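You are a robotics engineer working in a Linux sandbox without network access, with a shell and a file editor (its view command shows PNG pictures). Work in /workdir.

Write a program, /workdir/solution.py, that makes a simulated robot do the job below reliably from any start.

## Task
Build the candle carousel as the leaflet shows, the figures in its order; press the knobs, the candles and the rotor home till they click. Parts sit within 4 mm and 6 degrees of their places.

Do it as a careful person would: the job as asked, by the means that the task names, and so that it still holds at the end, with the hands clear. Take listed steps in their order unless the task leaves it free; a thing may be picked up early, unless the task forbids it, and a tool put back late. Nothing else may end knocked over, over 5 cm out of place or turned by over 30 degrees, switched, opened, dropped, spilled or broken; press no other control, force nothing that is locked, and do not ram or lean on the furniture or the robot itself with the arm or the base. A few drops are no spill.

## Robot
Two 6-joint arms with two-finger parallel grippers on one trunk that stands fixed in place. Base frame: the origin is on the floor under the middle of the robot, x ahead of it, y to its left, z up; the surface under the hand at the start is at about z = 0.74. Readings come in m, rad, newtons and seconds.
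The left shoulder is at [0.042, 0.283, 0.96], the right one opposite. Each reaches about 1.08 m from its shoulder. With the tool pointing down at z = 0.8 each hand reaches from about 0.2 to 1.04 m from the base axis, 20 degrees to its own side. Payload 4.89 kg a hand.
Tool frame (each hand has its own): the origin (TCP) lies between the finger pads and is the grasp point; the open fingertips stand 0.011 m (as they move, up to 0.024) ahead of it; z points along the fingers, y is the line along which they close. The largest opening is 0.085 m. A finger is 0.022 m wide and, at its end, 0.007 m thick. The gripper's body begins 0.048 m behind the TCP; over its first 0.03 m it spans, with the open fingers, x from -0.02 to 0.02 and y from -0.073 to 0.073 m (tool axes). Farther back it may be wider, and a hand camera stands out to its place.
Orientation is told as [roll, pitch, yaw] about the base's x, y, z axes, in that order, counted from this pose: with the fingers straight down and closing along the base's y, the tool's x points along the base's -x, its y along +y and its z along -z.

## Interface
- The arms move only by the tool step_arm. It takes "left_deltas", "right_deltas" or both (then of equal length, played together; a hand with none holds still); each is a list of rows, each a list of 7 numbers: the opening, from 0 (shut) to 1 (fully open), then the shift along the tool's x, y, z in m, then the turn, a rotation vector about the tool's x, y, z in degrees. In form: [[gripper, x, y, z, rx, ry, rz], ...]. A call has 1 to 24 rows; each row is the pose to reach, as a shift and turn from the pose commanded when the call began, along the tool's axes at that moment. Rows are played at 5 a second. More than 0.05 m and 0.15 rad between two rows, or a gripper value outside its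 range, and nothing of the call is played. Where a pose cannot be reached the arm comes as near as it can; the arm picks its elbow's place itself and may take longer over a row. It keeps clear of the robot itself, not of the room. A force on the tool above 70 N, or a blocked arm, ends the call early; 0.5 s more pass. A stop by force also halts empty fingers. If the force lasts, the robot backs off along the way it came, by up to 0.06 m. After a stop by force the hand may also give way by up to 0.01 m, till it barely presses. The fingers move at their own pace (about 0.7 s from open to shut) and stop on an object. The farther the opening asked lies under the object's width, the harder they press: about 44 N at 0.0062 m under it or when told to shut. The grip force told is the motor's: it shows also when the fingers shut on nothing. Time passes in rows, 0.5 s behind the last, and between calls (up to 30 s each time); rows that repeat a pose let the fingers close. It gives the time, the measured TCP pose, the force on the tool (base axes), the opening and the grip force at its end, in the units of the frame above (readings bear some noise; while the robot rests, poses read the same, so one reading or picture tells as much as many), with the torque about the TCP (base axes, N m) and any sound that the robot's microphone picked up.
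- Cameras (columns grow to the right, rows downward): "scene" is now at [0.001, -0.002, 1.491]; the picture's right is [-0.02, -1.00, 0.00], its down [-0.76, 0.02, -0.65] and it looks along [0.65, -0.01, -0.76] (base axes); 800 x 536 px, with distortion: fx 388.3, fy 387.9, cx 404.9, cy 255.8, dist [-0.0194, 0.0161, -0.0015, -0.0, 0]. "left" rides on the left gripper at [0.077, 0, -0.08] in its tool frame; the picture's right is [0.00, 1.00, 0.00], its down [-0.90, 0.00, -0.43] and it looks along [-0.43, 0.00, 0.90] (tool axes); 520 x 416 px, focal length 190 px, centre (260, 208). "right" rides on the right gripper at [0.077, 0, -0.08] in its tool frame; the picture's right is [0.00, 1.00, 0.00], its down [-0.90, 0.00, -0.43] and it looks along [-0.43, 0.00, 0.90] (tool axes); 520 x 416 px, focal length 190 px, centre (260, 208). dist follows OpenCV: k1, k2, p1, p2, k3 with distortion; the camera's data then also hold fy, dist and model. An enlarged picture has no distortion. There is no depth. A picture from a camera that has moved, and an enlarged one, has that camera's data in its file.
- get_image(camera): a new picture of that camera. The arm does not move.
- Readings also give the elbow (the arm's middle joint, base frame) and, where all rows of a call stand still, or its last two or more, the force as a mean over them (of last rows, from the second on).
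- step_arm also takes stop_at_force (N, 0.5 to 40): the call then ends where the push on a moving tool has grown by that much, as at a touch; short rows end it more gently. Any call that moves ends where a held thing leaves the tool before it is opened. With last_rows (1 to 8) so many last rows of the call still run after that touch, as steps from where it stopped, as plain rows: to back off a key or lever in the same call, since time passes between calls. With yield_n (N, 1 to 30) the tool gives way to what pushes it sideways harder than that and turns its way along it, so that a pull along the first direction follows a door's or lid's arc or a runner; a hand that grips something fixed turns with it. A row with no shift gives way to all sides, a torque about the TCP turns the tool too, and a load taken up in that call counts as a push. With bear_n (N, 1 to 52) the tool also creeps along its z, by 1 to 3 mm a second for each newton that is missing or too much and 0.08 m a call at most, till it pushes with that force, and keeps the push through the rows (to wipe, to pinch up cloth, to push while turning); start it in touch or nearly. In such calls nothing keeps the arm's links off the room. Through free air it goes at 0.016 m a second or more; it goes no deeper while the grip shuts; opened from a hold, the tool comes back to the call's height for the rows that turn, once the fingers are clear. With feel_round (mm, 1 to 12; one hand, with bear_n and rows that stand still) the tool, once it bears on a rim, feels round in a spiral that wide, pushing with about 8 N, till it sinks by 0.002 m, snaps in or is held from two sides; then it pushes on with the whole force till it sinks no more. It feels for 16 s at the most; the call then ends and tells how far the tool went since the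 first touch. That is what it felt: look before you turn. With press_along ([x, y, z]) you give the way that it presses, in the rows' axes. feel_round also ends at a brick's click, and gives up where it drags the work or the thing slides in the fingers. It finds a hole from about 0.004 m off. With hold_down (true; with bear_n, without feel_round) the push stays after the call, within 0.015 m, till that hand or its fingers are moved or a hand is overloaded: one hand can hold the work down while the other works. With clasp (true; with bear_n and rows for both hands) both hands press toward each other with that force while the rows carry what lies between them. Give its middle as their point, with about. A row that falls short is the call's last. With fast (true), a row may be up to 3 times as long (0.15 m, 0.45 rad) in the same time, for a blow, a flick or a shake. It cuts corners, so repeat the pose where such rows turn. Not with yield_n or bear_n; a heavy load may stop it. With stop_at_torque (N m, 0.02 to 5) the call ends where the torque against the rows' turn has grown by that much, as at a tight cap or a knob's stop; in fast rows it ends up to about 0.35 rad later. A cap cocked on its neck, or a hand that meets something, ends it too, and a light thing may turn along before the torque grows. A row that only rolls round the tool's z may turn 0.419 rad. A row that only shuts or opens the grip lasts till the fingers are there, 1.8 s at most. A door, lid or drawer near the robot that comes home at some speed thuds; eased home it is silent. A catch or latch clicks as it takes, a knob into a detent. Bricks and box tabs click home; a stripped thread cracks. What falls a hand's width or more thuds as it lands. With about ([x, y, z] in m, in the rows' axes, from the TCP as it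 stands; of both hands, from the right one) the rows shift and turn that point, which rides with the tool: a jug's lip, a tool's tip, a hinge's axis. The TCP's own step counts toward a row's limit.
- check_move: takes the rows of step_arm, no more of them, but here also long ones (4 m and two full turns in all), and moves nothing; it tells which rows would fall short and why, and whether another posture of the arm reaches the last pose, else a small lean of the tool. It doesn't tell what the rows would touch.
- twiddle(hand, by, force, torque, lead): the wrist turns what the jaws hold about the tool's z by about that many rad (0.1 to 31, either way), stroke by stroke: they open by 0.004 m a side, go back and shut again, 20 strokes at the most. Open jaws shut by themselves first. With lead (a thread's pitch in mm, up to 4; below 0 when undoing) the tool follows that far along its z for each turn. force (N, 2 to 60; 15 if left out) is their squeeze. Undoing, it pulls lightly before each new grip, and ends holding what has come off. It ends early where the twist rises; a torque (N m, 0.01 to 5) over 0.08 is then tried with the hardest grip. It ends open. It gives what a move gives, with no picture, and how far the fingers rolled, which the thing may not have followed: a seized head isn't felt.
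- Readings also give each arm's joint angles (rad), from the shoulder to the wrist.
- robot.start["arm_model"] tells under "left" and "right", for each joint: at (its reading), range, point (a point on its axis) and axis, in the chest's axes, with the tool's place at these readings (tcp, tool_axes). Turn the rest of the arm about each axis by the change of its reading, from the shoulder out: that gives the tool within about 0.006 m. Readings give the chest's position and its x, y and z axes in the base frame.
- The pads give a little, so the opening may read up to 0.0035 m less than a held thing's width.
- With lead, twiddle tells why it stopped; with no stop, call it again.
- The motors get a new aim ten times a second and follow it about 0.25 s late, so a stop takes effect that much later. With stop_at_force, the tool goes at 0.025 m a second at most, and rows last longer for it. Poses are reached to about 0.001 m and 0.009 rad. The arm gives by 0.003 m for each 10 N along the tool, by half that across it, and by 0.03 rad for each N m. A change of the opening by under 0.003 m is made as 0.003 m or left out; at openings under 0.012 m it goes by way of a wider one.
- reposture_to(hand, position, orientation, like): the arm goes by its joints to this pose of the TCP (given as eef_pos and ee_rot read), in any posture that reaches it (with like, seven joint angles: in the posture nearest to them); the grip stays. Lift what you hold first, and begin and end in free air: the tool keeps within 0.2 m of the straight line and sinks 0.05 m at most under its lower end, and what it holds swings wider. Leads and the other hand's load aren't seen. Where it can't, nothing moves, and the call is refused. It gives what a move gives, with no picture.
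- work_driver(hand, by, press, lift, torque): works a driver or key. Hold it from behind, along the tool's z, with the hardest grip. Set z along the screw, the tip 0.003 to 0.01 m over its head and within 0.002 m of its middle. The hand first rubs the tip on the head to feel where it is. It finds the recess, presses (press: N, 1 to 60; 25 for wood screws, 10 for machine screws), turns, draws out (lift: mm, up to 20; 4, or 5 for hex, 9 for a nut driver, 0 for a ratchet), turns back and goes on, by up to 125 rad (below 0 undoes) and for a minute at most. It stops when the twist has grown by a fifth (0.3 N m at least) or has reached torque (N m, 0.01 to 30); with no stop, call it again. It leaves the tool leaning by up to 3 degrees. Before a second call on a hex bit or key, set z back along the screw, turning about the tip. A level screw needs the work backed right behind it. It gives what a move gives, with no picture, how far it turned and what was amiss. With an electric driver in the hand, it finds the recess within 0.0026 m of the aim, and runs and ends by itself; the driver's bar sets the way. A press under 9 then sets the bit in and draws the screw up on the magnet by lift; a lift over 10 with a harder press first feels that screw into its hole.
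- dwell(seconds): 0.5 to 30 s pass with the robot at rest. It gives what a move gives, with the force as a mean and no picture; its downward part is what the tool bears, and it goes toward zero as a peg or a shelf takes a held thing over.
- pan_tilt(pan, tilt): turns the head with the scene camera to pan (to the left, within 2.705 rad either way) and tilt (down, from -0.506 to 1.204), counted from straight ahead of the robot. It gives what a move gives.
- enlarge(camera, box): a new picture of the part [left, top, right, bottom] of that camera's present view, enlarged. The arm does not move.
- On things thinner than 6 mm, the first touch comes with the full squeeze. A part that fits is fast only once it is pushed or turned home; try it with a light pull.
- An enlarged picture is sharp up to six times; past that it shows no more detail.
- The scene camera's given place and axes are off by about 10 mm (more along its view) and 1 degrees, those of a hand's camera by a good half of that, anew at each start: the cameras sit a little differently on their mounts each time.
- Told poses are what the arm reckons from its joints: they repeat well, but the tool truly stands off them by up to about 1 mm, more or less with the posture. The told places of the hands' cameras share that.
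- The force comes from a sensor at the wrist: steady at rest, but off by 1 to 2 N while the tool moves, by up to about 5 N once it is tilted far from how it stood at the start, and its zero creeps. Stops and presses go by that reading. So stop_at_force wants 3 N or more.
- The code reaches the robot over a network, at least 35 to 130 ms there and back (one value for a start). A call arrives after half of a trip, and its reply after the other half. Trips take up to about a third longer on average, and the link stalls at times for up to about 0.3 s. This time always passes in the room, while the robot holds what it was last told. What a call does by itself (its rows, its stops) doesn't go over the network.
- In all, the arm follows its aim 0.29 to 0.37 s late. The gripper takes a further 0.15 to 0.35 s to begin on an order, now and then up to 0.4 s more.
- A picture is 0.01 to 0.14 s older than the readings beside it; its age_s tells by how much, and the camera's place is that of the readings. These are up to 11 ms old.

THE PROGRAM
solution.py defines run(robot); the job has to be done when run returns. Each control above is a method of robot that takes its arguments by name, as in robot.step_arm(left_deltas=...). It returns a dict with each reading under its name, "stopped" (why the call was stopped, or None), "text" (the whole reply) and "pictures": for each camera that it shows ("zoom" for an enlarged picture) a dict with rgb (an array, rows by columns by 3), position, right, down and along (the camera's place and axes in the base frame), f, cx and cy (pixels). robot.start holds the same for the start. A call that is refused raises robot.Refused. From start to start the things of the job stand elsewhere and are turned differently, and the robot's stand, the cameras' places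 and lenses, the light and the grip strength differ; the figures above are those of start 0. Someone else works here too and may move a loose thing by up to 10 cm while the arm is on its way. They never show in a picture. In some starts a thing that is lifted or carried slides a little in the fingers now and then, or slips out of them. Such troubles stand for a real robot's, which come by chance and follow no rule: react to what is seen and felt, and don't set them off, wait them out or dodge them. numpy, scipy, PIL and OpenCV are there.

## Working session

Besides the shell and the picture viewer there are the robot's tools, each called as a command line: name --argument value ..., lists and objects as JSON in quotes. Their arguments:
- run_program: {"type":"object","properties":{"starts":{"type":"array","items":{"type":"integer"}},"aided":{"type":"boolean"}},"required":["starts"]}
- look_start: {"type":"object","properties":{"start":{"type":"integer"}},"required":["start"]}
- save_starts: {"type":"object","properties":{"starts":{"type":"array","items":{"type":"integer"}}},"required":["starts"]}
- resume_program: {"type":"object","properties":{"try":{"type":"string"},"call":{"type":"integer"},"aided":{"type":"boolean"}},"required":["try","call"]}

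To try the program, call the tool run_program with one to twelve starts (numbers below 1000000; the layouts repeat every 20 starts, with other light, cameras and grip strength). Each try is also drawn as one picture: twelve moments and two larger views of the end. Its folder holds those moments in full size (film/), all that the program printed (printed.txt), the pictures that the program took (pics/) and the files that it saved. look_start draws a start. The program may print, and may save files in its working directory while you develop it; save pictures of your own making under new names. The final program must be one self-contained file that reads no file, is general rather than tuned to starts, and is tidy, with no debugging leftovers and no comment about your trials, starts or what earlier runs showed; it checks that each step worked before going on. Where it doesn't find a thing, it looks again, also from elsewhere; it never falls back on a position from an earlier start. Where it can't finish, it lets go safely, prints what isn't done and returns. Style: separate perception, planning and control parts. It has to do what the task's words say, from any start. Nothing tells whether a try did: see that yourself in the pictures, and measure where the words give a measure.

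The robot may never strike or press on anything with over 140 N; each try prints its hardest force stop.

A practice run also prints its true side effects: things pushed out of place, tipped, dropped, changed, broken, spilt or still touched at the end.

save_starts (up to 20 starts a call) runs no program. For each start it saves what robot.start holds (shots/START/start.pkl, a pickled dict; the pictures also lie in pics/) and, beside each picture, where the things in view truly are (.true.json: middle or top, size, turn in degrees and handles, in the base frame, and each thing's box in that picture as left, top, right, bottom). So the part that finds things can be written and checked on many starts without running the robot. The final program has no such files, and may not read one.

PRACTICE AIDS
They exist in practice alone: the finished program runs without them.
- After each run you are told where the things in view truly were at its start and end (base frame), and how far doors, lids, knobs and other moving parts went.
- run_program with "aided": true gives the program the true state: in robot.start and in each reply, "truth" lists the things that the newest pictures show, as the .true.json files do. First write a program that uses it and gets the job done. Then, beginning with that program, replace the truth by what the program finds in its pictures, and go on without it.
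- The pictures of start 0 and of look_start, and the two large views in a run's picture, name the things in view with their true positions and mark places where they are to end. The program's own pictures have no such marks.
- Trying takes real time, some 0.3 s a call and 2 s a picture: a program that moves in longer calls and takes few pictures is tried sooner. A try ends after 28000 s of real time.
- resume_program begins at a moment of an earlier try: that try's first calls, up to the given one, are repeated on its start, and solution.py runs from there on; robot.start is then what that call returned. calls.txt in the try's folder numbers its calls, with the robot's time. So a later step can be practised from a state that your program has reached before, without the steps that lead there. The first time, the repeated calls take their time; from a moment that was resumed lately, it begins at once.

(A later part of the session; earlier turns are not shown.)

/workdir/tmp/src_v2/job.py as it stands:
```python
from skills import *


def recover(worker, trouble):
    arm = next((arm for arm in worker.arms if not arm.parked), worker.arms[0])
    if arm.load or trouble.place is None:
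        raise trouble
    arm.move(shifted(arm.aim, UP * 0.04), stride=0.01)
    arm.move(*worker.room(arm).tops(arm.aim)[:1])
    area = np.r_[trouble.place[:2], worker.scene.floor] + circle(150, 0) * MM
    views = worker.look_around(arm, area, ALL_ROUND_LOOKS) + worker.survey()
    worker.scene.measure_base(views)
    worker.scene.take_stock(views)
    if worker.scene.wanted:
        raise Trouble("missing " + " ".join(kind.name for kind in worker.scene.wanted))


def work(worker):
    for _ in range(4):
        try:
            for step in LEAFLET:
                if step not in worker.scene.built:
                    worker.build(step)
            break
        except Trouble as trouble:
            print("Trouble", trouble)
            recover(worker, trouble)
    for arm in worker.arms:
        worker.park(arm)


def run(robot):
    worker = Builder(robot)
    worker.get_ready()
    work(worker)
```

```bash
cd /workdir; ls; ls runs | tail -20; wc -l src/*.py
```

```text
build.py
mk
pics
runs
shots
solution.py
src
start0
tmp
015_start6
015_start9
016_start6
017_start6
018_start6
018_start9
019_start0
019_start2
020_start6
020_start9
021_start6
021_start9
022_start20
022_start21
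022_start23
022_start26
023_start22
023_start24
023_start25
023_start28
   122 src/arm.py
     5 src/fallen.py
    90 src/geometry.py
    68 src/job.py
    54 src/kinematics.py
    31 src/leaflet.py
   160 src/parts.py
   407 src/planner.py
   288 src/scene.py
   233 src/search.py
   174 src/shapes.py
   362 src/skills.py
   307 src/vision.py
  2301 total
```

```bash
cd /workdir; cat src/skills.py
```

```text
from arm import *
# ======================================================================================
# Control, part 2: getting about and looking.
# ======================================================================================

SURVEY_HEIGHT = 1.15
SURVEY_STOPS = ((0.47, 0.36, -20, 0), (0.76, 0.36, 5, 10), (0.80, 0.08, 30, 12), (0.62, 0.15, 75, 0), (0.50, 0.05, 15, 0))
SURVEY_BOXES = ([20, 0, 307, 230], [213, 0, 500, 230])
PARKING_PLACE = np.array([0.38, 0.62, 1.2])

# Ways to look at a spot: the hand's yaw and tilt (degrees), and where the spot is from the camera (m, tool axes).
CALIBRATION_LOOKS = ((-60, 20, (-0.03, 0, 0.2)), (0, 0, (-0.025, 0, 0.17)), (0, 35, (-0.035, 0, 0.24)),
                     (60, 10, (-0.025, 0, 0.17)), (120, 20, (-0.03, 0, 0.2)))
INSPECTION_LOOKS = ((-70, 25, (-0.04, 0, 0.26)), (-10, 40, (-0.04, 0, 0.26)), (50, 35, (-0.04, 0, 0.26)),
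                    (110, 25, (-0.04, 0, 0.26)), (0, -20, (0.04, 0, 0.26)))
ALL_ROUND_LOOKS = ((0, 30, (-0.04, 0, 0.28)), (0, 0, (-0.04, 0.17, 0.25)), (0, -15, (0.05, 0, 0.27)),
                   (0, 0, (-0.04, -0.17, 0.25)))


class Lookout:
    """Moves the arms through the room, one at a time, and keeps the scene up to date."""

    def __init__(self, robot):
        self.arms = [Arm(robot, "right"), Arm(robot, "left")]
        self.scene = None

    def room(self, arm):
        opening = arm.width if arm.load else arm.opening
        return Room(self.scene.obstacles(), self.scene.floor, arm.kinematics, opening, arm.load)

    def travel(self, arm, goal):
        for other in self.arms:
            if other is not arm:
                self.park(other)
        route = self.room(arm).route(arm.aim, goal)
        if route is None:
            raise Trouble("there is no clear route")
        arm.parked = False
        arm.move(*route)

    def park(self, arm):
        if not arm.parked:
            place = make_pose(PARKING_PLACE * (1, arm.kinematics.side, 1), tool_axes(0))
            route = self.room(arm).route(arm.aim, place) if self.scene else None
            arm.move(*(route or [at_height(arm.aim, max(SURVEY_HEIGHT, arm.aim[2, 3]))] * 3 + [place]))
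            arm.parked = True

    def survey(self, shift=(0, 0, 0)):
        """Views that cover the table, from high above it."""
        views = []
        for arm, other in (self.arms[::-1], self.arms):
            self.park(other)
            if self.scene:
                self.park(arm)
            arm.opening, arm.parked, side = FULL_OPENING, False, arm.kinematics.side
            arm.move(at_height(arm.aim, max(SURVEY_HEIGHT, arm.aim[2, 3])))
            for x, y, yaw, tilt in SURVEY_STOPS:
                arm.move(make_pose(np.array([x, side * y, SURVEY_HEIGHT]) + shift, tool_axes(side * yaw * DEG, tilt * DEG)))
                views += [arm.view(box) for box in SURVEY_BOXES]
        return views

    def look_around(self, arm, points, looks):
        """Views of some points from several sides, each from as near as there is room."""
        views, middle = [], (points.min(axis=0) + points.max(axis=0)) / 2
        if not arm.load:
            arm.set_fingers(FULL_OPENING)
        room = self.room(arm)
        for yaw, tilt, sight in looks:
            axes = tool_axes(-arm.kinematics.side * yaw * DEG, tilt * DEG)
            for scale in np.arange(1, 2, 0.15):
                tool = make_pose(middle - axes @ (arm.camera.mount[:3, 3] + scale * np.array(sight)), axes)
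                if room.is_roomy(tool) and room.route(arm.aim, tool):
                    self.travel(arm, tool)
                    views.append(arm.look_at(points, 5 * MM))
                    break
        return views

    def look_over(self, arm, tool, rise, *sights):
        """Goes to the lookout over a tool pose; gives it, and views of each (points, room) from both its sides."""
        lookouts = self.room(arm).lookouts(tool, rise)
        if lookouts is None:
            raise Trouble("there is no room to look")
        top, (first, second) = lookouts
        self.travel(arm, first)
        views = [arm.look_at(*sight) for sight in sights]
        arm.move(second)
        return top, views + [arm.look_at(*sight) for sight in sights]

    def get_ready(self):
        """Finds the base and the parts, and the true mounts of both cameras."""
        views = self.survey()
        base = find_base([arm.camera for arm in self.arms], views)
        if base is None:
            raise Trouble("the base was not found")
        self.scene = Scene(base)
        self.scene.take_stock(views)
        for arm in self.arms:
            seen = recalibrate(self.look_around(arm, base.cloud, CALIBRATION_LOOKS), base)
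            self.scene.move(None, seen.pose)

    def measure_build(self, steps, views):
        """Measures the base and the parts of these steps; those must be found where they were built in."""
        if self.scene.measure_base(views) is False:
            raise Trouble("the base is not where it was")
        for step in steps:
            if self.scene.measure_built(step, views) is False:
                raise Trouble(f"the {step.kind.name} is not where it was put")


# ======================================================================================
# Control, part 3: taking parts and putting them in.
# ======================================================================================

AWKWARD = 3.0
TOUCH_FORCE, SEAT_FORCE, GRIP_PRESS_FORCE, TOP_PRESS_FORCE = 4, 6, 30, 50
LIGHT_PUSH, GUIDING_PUSH = 1.4, 6
HOVER, HOPS = 2.5 * MM, 16

# How far outside its peg a figure is aimed, try by try: a peg that is pushed down swings outward, into the hole.
OUTWARD_AIMS = np.array([0.9, 0.9, 1.8, 0.2, 2.6, 1.3]) * MM


def supports_of(step):
    """The steps whose parts show where this step's part has to go."""
    if step.kind is CROSSBAR:
        return [SPINDLE_STEP, *POST_STEPS]
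    return [SPINDLE_STEP, TURNTABLE_STEP] if step.host is TURNTABLE_STEP else [step.host] * bool(step.host)


def tool_for(arm, pose, goal, height=0.0):
    """The tool's pose with its load this high over a pose, and turned about its axis to be most like `goal`."""
    spin = heading((inverse(pose) @ goal)[:3, 0])
    if arm.load.kind is CROSSBAR:
        spin -= wrap(spin, np.pi)
    return pose @ upright(UP * height, spin) @ inverse(arm.load.pose)


class Builder(Lookout):
    def build(self, step):
        """Does one step of the leaflet, or what is left of it, and checks the result."""
        if step not in self.scene.built:
            transfer = self.fetch(step)
            self.put_in(transfer.arm, step, transfer.goal)
            self.check(transfer.arm, step)
        if step.clicks and step not in self.scene.pressed:
            self.check(self.press_from_above(step), step)

    # ---- taking and setting down

    def fetch(self, step):
        """Gets a part for this step into a hand, held so that it can be put in; gives the way to its seat."""
        for _ in range(8):
            arm = next((arm for arm in self.arms if arm.load), None)
            if arm:
                transfer = arm.load.kind is step.kind and TransferPlanner([arm], self.scene, arm.carried).to_seat(step)
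                if transfer:
                    return transfer
                self.put_away(arm)
            part = next((part for part in self.scene.loose if part.kind is step.kind), None)
            if part is None:
                raise Trouble(f"no {step.kind.name} was found")
            transfer, to_seat = self.plan(part, step)
            if self.take(part, transfer) and not to_seat:
                self.set_down(transfer.arm, transfer.goal)
        raise Trouble(f"the {step.kind.name} could not be taken")

    def plan(self, part, step):
        """Takes a part straight to its seat, or first to an open place if it is awkward to get at."""
        planner = TransferPlanner(self.arms, self.scene, part)
        direct = planner.to_seat(step)
        if direct and direct.cost < AWKWARD:
            return direct, True
        staging = planner.to_open_place()
        if staging and (direct is None or staging.cost < direct.cost - 1):
            return staging, False
        if direct is None:
            raise Trouble(f"there is no way to get at the {part.kind.name}", part.middle)
        return direct, True

    def take(self, part, transfer):
        """Looks at a part from close by and takes it; tells False if it lies too far off for this transfer."""
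        scene, arm, grasp = self.scene, transfer.arm, transfer.grasp
        arm.opening = grasp.width + GRASP_PLAY
        top, views = self.look_over(arm, part.pose @ grasp.pick, LOOK_RISE, (part.cloud, 12 * MM))
        others = scene.near(part.middle, 0.2, part)
        seen = measure_resting(part, views, others)
        if seen.quality < SEEN:
            part.quality = 0
            raise Trouble(f"the {part.kind.name} is not where it was", part.middle)
        moved, part.pose = drift(part.kind, part.pose, seen.pose), seen.pose
        if moved > 4 * MM:
            return False
        pick = part.pose @ grasp.pick
        arm.move(at_height(pick, top[2, 3]))
        if not arm.feel(pick, 5 * MM, TOUCH_FORCE):
            arm.failed_at.append(pick)
            raise Trouble("the fingers met something", part.middle)
        last_view = arm.look_at(part.cloud, 5 * MM)
        if fit(part, [last_view], table_freedom(part, MM), others=others).quality < 0.6 * seen.quality:
            raise Trouble(f"the {part.kind.name} has been moved", part.middle)
        part.pose = fit(part, [*views, last_view], table_freedom(part, MM), others=others).pose
        self.grip(arm, part, grasp)
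        arm.feel(shifted(arm.aim, UP * 0.025), 5 * MM, 12)
        return True

    def grip(self, arm, part, grasp):
        arm.set_fingers(0)
        if abs(arm.width - grasp.width) > 3.5 * MM:
            arm.failed_at.append(arm.aim)
            arm.set_fingers(grasp.width + GRASP_PLAY)
            raise Trouble(f"the fingers missed the {part.kind.name}", part.middle)
        self.scene.loose.remove(part)
        arm.load_width = arm.width
        pads = transform(inverse(part.pose) @ arm.pose, UP * 15 * MM)
        held = Thing(part.kind, inverse(arm.pose) @ part.pose)
        arm.load = Thing(part.kind, settled_in_hand(held, UP * np.clip(pads[2], 0, part.kind.height)))
        arm.load = measure_gripped(arm.load, arm.look_at(arm.carried.cloud, 5 * MM, through_load=True))
        arm.taken_from = arm.carried.pose

    def check_load(self, arm):
        """Looks whether the part has slid in the fingers, and allows for it; tells by how much."""
        before = arm.load
        arm.load = measure_held(before, arm.look_at(arm.carried.cloud, 10 * MM, through_load=True))
        return drift(before.kind, before.pose, arm.load.pose)

    def let_go(self, arm, push=0.0):
        """Eases off till the arm gives by `push` at most, opens a little and draws off; gives the part as it was left."""
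        arm.play([at_height(arm.aim, max(arm.aim[2, 3], arm.pose[2, 3] - push))])
        part, arm.load = arm.carried, None
        arm.set_fingers(arm.width + RELEASE_PLAY)
        arm.move(shifted(arm.aim, -0.06 * arm.aim[:3, 2] if part.kind is TURNTABLE else UP * 0.03), stride=0.01)
        return part

    def set_down(self, arm, goal):
        self.travel(arm, shifted(goal @ inverse(arm.load.pose), UP * LOOK_RISE))
        self.check_load(arm)
        tool = goal @ inverse(arm.load.pose)
        arm.move(shifted(tool, UP * 0.03))
        arm.feel(shifted(tool, UP * 4 * MM), 5 * MM, TOUCH_FORCE)
        arm.feel(shifted(tool, -UP * 3 * MM), 1 * MM, TOUCH_FORCE)
        self.scene.loose.insert(0, self.let_go(arm))

    def put_away(self, arm):
        """Sets the load down in an open place, or else where it was taken from."""
        transfer = TransferPlanner([arm], self.scene, arm.carried).to_open_place()
        self.set_down(arm, transfer.goal if transfer else arm.taken_from)

    # ---- putting in

    def put_in(self, arm, step, goal):
        """Brings the held part over its seat, turned like `goal`, lowers it home and lets it go."""
        scene = self.scene
        gates, _ = gates_of(scene, step)
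        top, views = self.look_over(arm, goal @ inverse(arm.load.pose), rise_for(step), (scene.build_cloud, 5 * MM),
                                    (transform(*gates[0])[None], 25 * MM))
        self.measure_build(supports_of(step), views)
        near = tool_for(arm, gates_of(scene, step)[0][0][0], goal, 0.015)
        arm.move(at_height(near, top[2, 3]), near, stride=0.02)
        if self.check_load(arm) > 3 * MM:
            raise Trouble(f"the {step.kind.name} slid in the fingers")
        arm.clicked = False
        if step in FIGURE_STEPS:
            self.watch_peg(arm, step, views)
            self.lower_figure(arm, step, goal)
        else:
            self.lower(arm, step, goal)
        scene.built[step] = self.let_go(arm, 3 * MM * step.clicks)
        if step.clicks and arm.clicked:
            scene.pressed[step] = True

    def lower(self, arm, step, goal):
        """Lowers a part through its gates till it is felt to sit; presses it if it is to click."""
        (gates, seat), aside = gates_of(self.scene, step), np.zeros(3)
        for number, (gate, point) in enumerate(gates):
            sways = step is TURNTABLE_STEP or step is CROSSBAR_STEP and number == 0
            aside = self.thread(arm, goal, gate, point, aside, LIGHT_PUSH if sways else GUIDING_PUSH)
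        seat = shifted(seat, aside)
        if arm.feel(tool_for(arm, seat, goal, 2.5 * MM), 3 * MM, SEAT_FORCE):
            arm.feel(tool_for(arm, seat, goal, -4 * MM), 1 * MM, SEAT_FORCE)
        if step.clicks:
            self.press(arm, GRIP_PRESS_FORCE, 2 * MM)
        if (inverse(seat) @ arm.carried.pose)[2, 3] > min(0.6 * step.depth, 8) * MM:
            arm.failed_at.append(arm.aim)
            raise Trouble(f"the {step.kind.name} does not go down")

    def thread(self, arm, goal, gate, point, expected, push):
        """Feels a point of the part past a tip or a mouth, trying aside if it catches; gives how far aside."""
        search = HoleSearch(expected)
        for _ in range(HOPS):
            aside = search.best_spot()
            above = tool_for(arm, shifted(gate, aside), goal, HOVER)
            if arm.feel(above, 3 * MM, TOUCH_FORCE):
                arm.steady(above, transform(arm.load.pose, point))
                start, way = arm.aim, -gate[:3, 2] * (HOVER + 3.5 * MM)
                if arm.sink(way, push):
                    return aside + np.cross(unit(way), np.cross((arm.aim - start)[:3, 3], unit(way)))
            search.rule_out(transform(arm.carried.pose, point) - transform(gate, point))
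            arm.play([at_height(arm.aim, above[2, 3] + 0.5 * MM)])
            if arm.load.kind is CROSSBAR:
                self.check_load(arm)
        arm.failed_at.append(arm.aim)
        raise Trouble(f"the {arm.load.kind.name} does not go in")

    def lower_figure(self, arm, step, goal):
        """Lowers a figure onto its peg. The turntable gives way to a push too light to be felt, so it is watched."""
        for outward in OUTWARD_AIMS:
            for height in (5 * MM, HOVER):
                seat = self.scene.seat(step)
                seat = shifted(seat, outward * unit(seat[:3, 3] - transform(self.scene.built[step.host].pose, 6 * MM * UP)))
                above = tool_for(arm, seat, goal, PEG.height + height)
                arm.move(above, stride=5 * MM)
                tipped = self.watch_peg(arm, step)
            arm.steady(above, arm.load.pose[:3, 3])
            rest, free, gap = min(tipped, 0.7 * MM), True, np.inf
            while free and gap > 1.6 * MM:
                free = arm.sink(-seat[:3, 2] * 1.25 * MM, LIGHT_PUSH)
                sunk = rest - self.watch_peg(arm, step)
                gap = (inverse(self.scene.seat(step)) @ arm.carried.pose)[2, 3]
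                free &= sunk < (1.5 if gap > PEG.height - 1.2 * MM else 3) * MM
            if gap < 6 * MM:
                return
            arm.move(at_height(arm.aim, above[2, 3] + 3 * MM), stride=2 * MM)
            self.watch_peg(arm, step)
        arm.failed_at.append(arm.aim)
        raise Trouble(f"the {step.kind.name} does not go on its peg")

    def watch_peg(self, arm, step, earlier_views=()):
        tipped = self.scene.measure_peg(step, [*earlier_views, arm.look_at(self.scene.built[step.host].cloud, 5 * MM)])
        if tipped is None:
            raise Trouble("the turntable is not where it was")
        return tipped

    def press(self, arm, force, travel):
        """Pushes straight down, a little harder each time, till it clicks or that force or travel is reached."""
        lowest = arm.pose[2, 3] - travel
        for _ in range(20):
            if arm.clicked or arm.force[2] > force or arm.pose[2, 3] < lowest:
                return
            arm.play(rows_along([arm.aim, shifted(arm.aim, -UP * 1.5 * MM)], 1.01 * MM))

    def press_from_above(self, step):
        """Presses a part home with the shut fingertips; gives the arm that did it."""
        found = TransferPlanner(self.arms, self.scene, self.scene.built[step]).onto_top()
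        if found is None:
            raise Trouble(f"there is no room to press the {step.kind.name}")
        arm, tool = found
        arm.opening, arm.clicked = 0.0, False
        self.travel(arm, shifted(tool, UP * 0.02))
        arm.feel(shifted(tool, -UP * 4 * MM), 2 * MM, TOUCH_FORCE)
        self.press(arm, TOP_PRESS_FORCE, 10 * MM)
        self.scene.pressed[step] = arm.clicked
        arm.move(shifted(tool, UP * 0.015), stride=0.01)
        return arm

    def check(self, arm, step):
        """Looks whether the part of this step is home."""
        scene = self.scene
        _, views = self.look_over(arm, arm.aim, 0.025, (scene.build_cloud, 5 * MM), (scene.built[step].cloud, 10 * MM))
        self.measure_build([each for each in supports_of(step) if each is not BEARING_STEP], views)
        if not (scene.measure_built(step, views, proud=True) and scene.is_home(step)):
            raise Trouble(f"the {step.kind.name} is not home")
        scene.settle(step)
```

```bash
cd /workdir; cat src/job.py; cat src/arm.py
```

```text
from skills import *
# ======================================================================================
# The job: the leaflet step by step, with a fresh look at everything whenever a step fails.
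# ======================================================================================

TRIES_PER_STEP = 7


class Job(Builder):
    @property
    def working_arm(self):
        return max(self.arms, key=lambda arm: (bool(arm.load), not arm.parked))

    def draw_back(self, arm):
        """Takes the hand, with its load, slowly up and out of the work."""
        for top in self.room(arm).tops(arm.aim)[:1]:
            if top[2, 3] > arm.aim[2, 3]:
                arm.feel(top, 5 * MM, 15)

    def inspect(self, arm):
        """Looks at the build from all round and strikes the steps whose parts are not home; gives the views."""
        views = self.look_around(arm, self.scene.build_cloud, INSPECTION_LOOKS)
        self.scene.review_build(views)
        return views

    def recover(self, trouble):
        """Takes a fresh look at the build and, unless a part is in hand, at the table."""
        arm, scene = self.working_arm, self.scene
        self.draw_back(arm)
        views = []
        if trouble.place is not None:
            area = np.r_[trouble.place[:2], scene.floor] + circle(150, 0) * MM
            views = self.look_around(arm, area, ALL_ROUND_LOOKS)
        views += self.inspect(arm)
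        if not arm.load and (scene.wanted or trouble.place is not None):
            scene.take_stock(views + self.survey())

    def work(self):
        """Builds till an inspection finds all parts home, or till a step has failed too often."""
        failures, trouble = Counter(), None
        while max(failures.values(), default=0) < TRIES_PER_STEP:
            try:
                if trouble:
                    self.recover(trouble)
                trouble = None
                while self.scene.open_steps:
                    self.build(self.scene.open_steps[0])
                self.inspect(self.working_arm)
                if not self.scene.open_steps:
                    return
                raise Trouble("not all parts are home")
            except Trouble as newest:
                print(f"Trouble: {newest}.")
                failures[next(iter(self.scene.open_steps), None)] += 1
                trouble = newest

    def finish(self):
        for arm in self.arms:
            if arm.load:
                self.put_away(arm)
            self.park(arm)


def run(robot):
    job = Job(robot)
    job.get_ready()
    job.work()
    job.finish()
from planner import *
# ======================================================================================
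# Control, part 1: one arm.
# ======================================================================================

FULL_OPENING = 0.085
ROWS_PER_CALL = 24
SIDE_GIVE = 0.2 * MM


class Trouble(Exception):
    """Something did not go as planned, so that the step has to be tried anew; `place` is where to look."""

    def __init__(self, message, place=None):
        super().__init__(message)
        self.place = place


class Arm:
    """Plays paths, keeps track of the commanded pose (`aim`) and of what it holds, and takes pictures."""

    def __init__(self, robot, name):
        self.robot, self.name = robot, name
        self.clicked, self.bias, self.pictures = False, np.zeros(3), 0
        self.read(robot.start)
        self.aim, self.opening = self.pose, FULL_OPENING
        self.kinematics = Kinematics(robot.start["arm_model"][name], np.array(robot.start["chest position"]))
        self.camera = Camera(robot.start["pictures"][name], self.pose)
        self.load = self.load_width = self.taken_from = None
        self.parked, self.failed_at = False, []

    @property
    def effort(self):
        return 0.3 * self.parked

    @property
    def carried(self):
        """The load where it is now."""
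        return Thing(self.load.kind, self.pose @ self.load.pose)

    def read(self, reply):
        axes = Rotation.from_euler("xyz", reply[f"{self.name}_ee_rot"]).as_matrix() @ tool_axes(0)
        self.pose = make_pose(reply[f"{self.name}_eef_pos"] + self.bias, axes)
        self.force = np.array(reply[f"{self.name}_wrist_force"])
        self.width = reply[f"{self.name}_width"]
        for sound in re.findall(r"snap|click|pop", str(reply.get("heard"))):
            self.clicked = sound != "pop"

    def deltas(self, poses):
        steps = [inverse(self.aim) @ pose for pose in poses]
        rows = [[self.opening / FULL_OPENING, *step[:3, 3], *turn_vector(step[:3, :3]) / DEG] for step in steps]
        return {f"{self.name}_deltas": np.array(rows).tolist()}

    def play(self, poses, **options):
        """Plays one row for each pose; tells whether all of them ran."""
        for first in range(0, len(poses), ROWS_PER_CALL):
            chunk = poses[first:first + ROWS_PER_CALL]
            reply = self.robot.step_arm(**self.deltas(chunk), **options)
            self.read(reply)
            felt = reply["stopped"] and "as much as was asked" in reply["stopped"]
            self.aim = self.got_to(chunk[-1]) if felt else self.pose if reply["stopped"] else chunk[-1]
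            if self.load and (self.width < 0.45 * self.load_width or "left the tool" in str(reply["stopped"])):
                part, self.load = self.carried, None
                raise Trouble(f"the {part.kind.name} slipped out of the fingers", part.middle)
            if reply["stopped"]:
                return False
        return True

    def got_to(self, end):
        """The pose on the way from the aim to `end` that the tool has come to."""
        run = (end - self.aim)[:3, 3]
        return between(self.aim, end, (self.pose - self.aim)[:3, 3] @ run / max(run @ run, 1e-12))

    def move(self, *corners, stride=0.04):
        """Moves through free air and comes to rest."""
        arrived = self.play(rows_along([self.aim, *corners], stride) + [corners[-1]])
        miss = np.linalg.norm((self.pose - self.aim)[:3, 3])
        self.aim = between(self.aim, self.pose, 0.25 if miss < 2 * MM else 1.0)
        if not arrived or miss > 5 * MM:
            raise Trouble("the arm did not arrive")

    def feel(self, goal, stride, force):
        """Moves straight toward a pose till something pushes back; tells whether it got there."""
        before, way = self.force, unit((goal - self.aim)[:3, 3])
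        arrived = self.play(rows_along([self.aim, goal], stride, stride / 0.1), stop_at_force=force)
        return arrived and (before - self.force) @ way < force / 2

    def steady(self, goal, point):
        """Nudges the tool so that a point that rides with it comes nearer to where the goal has it."""
        for _ in range(2):
            miss = transform(goal, point) - transform(self.pose, point)
            if np.hypot(*miss[:2]) > 0.45 * MM:
                self.play([shifted(self.aim, 0.8 * miss * (1, 1, 0.5))])

    def sink(self, way, limit):
        """Goes this far in small steps, giving way to side forces; tells whether it did so against less than `limit`."""
        before, end, along = self.force, self.pose[:3, 3] + way, unit(way)
        for _ in range(12):
            push = self.force - before
            if -push @ along > limit:
                break
            if (end - self.pose[:3, 3]) @ along < 0.7 * MM:
                return True
            side = push - (push @ along) * along
            self.play([shifted(self.aim, along * min(1.5 * MM, way @ along) + side * SIDE_GIVE * (np.linalg.norm(side) > 1))])
        return False

    def set_fingers(self, opening):
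        self.opening = opening
        self.play([self.aim])

    def view(self, box, through_load=False):
        """An enlarged picture. The told places of tool and camera differ by a fixed bias, which is averaged out here."""
        picture = self.robot.enlarge(camera=self.name, box=box)["pictures"]["zoom"]
        view = View(picture, self.camera, self.width, None if through_load else self.load)
        self.pictures += 1
        change = (view.tool - self.pose)[:3, 3] / self.pictures
        self.bias, self.pose, self.aim = self.bias + change, shifted(self.pose, change), shifted(self.aim, change)
        return view

    def look_at(self, points, room, through_load=False):
        return self.view(self.camera.box_around(self.pose, points, room), through_load)
```

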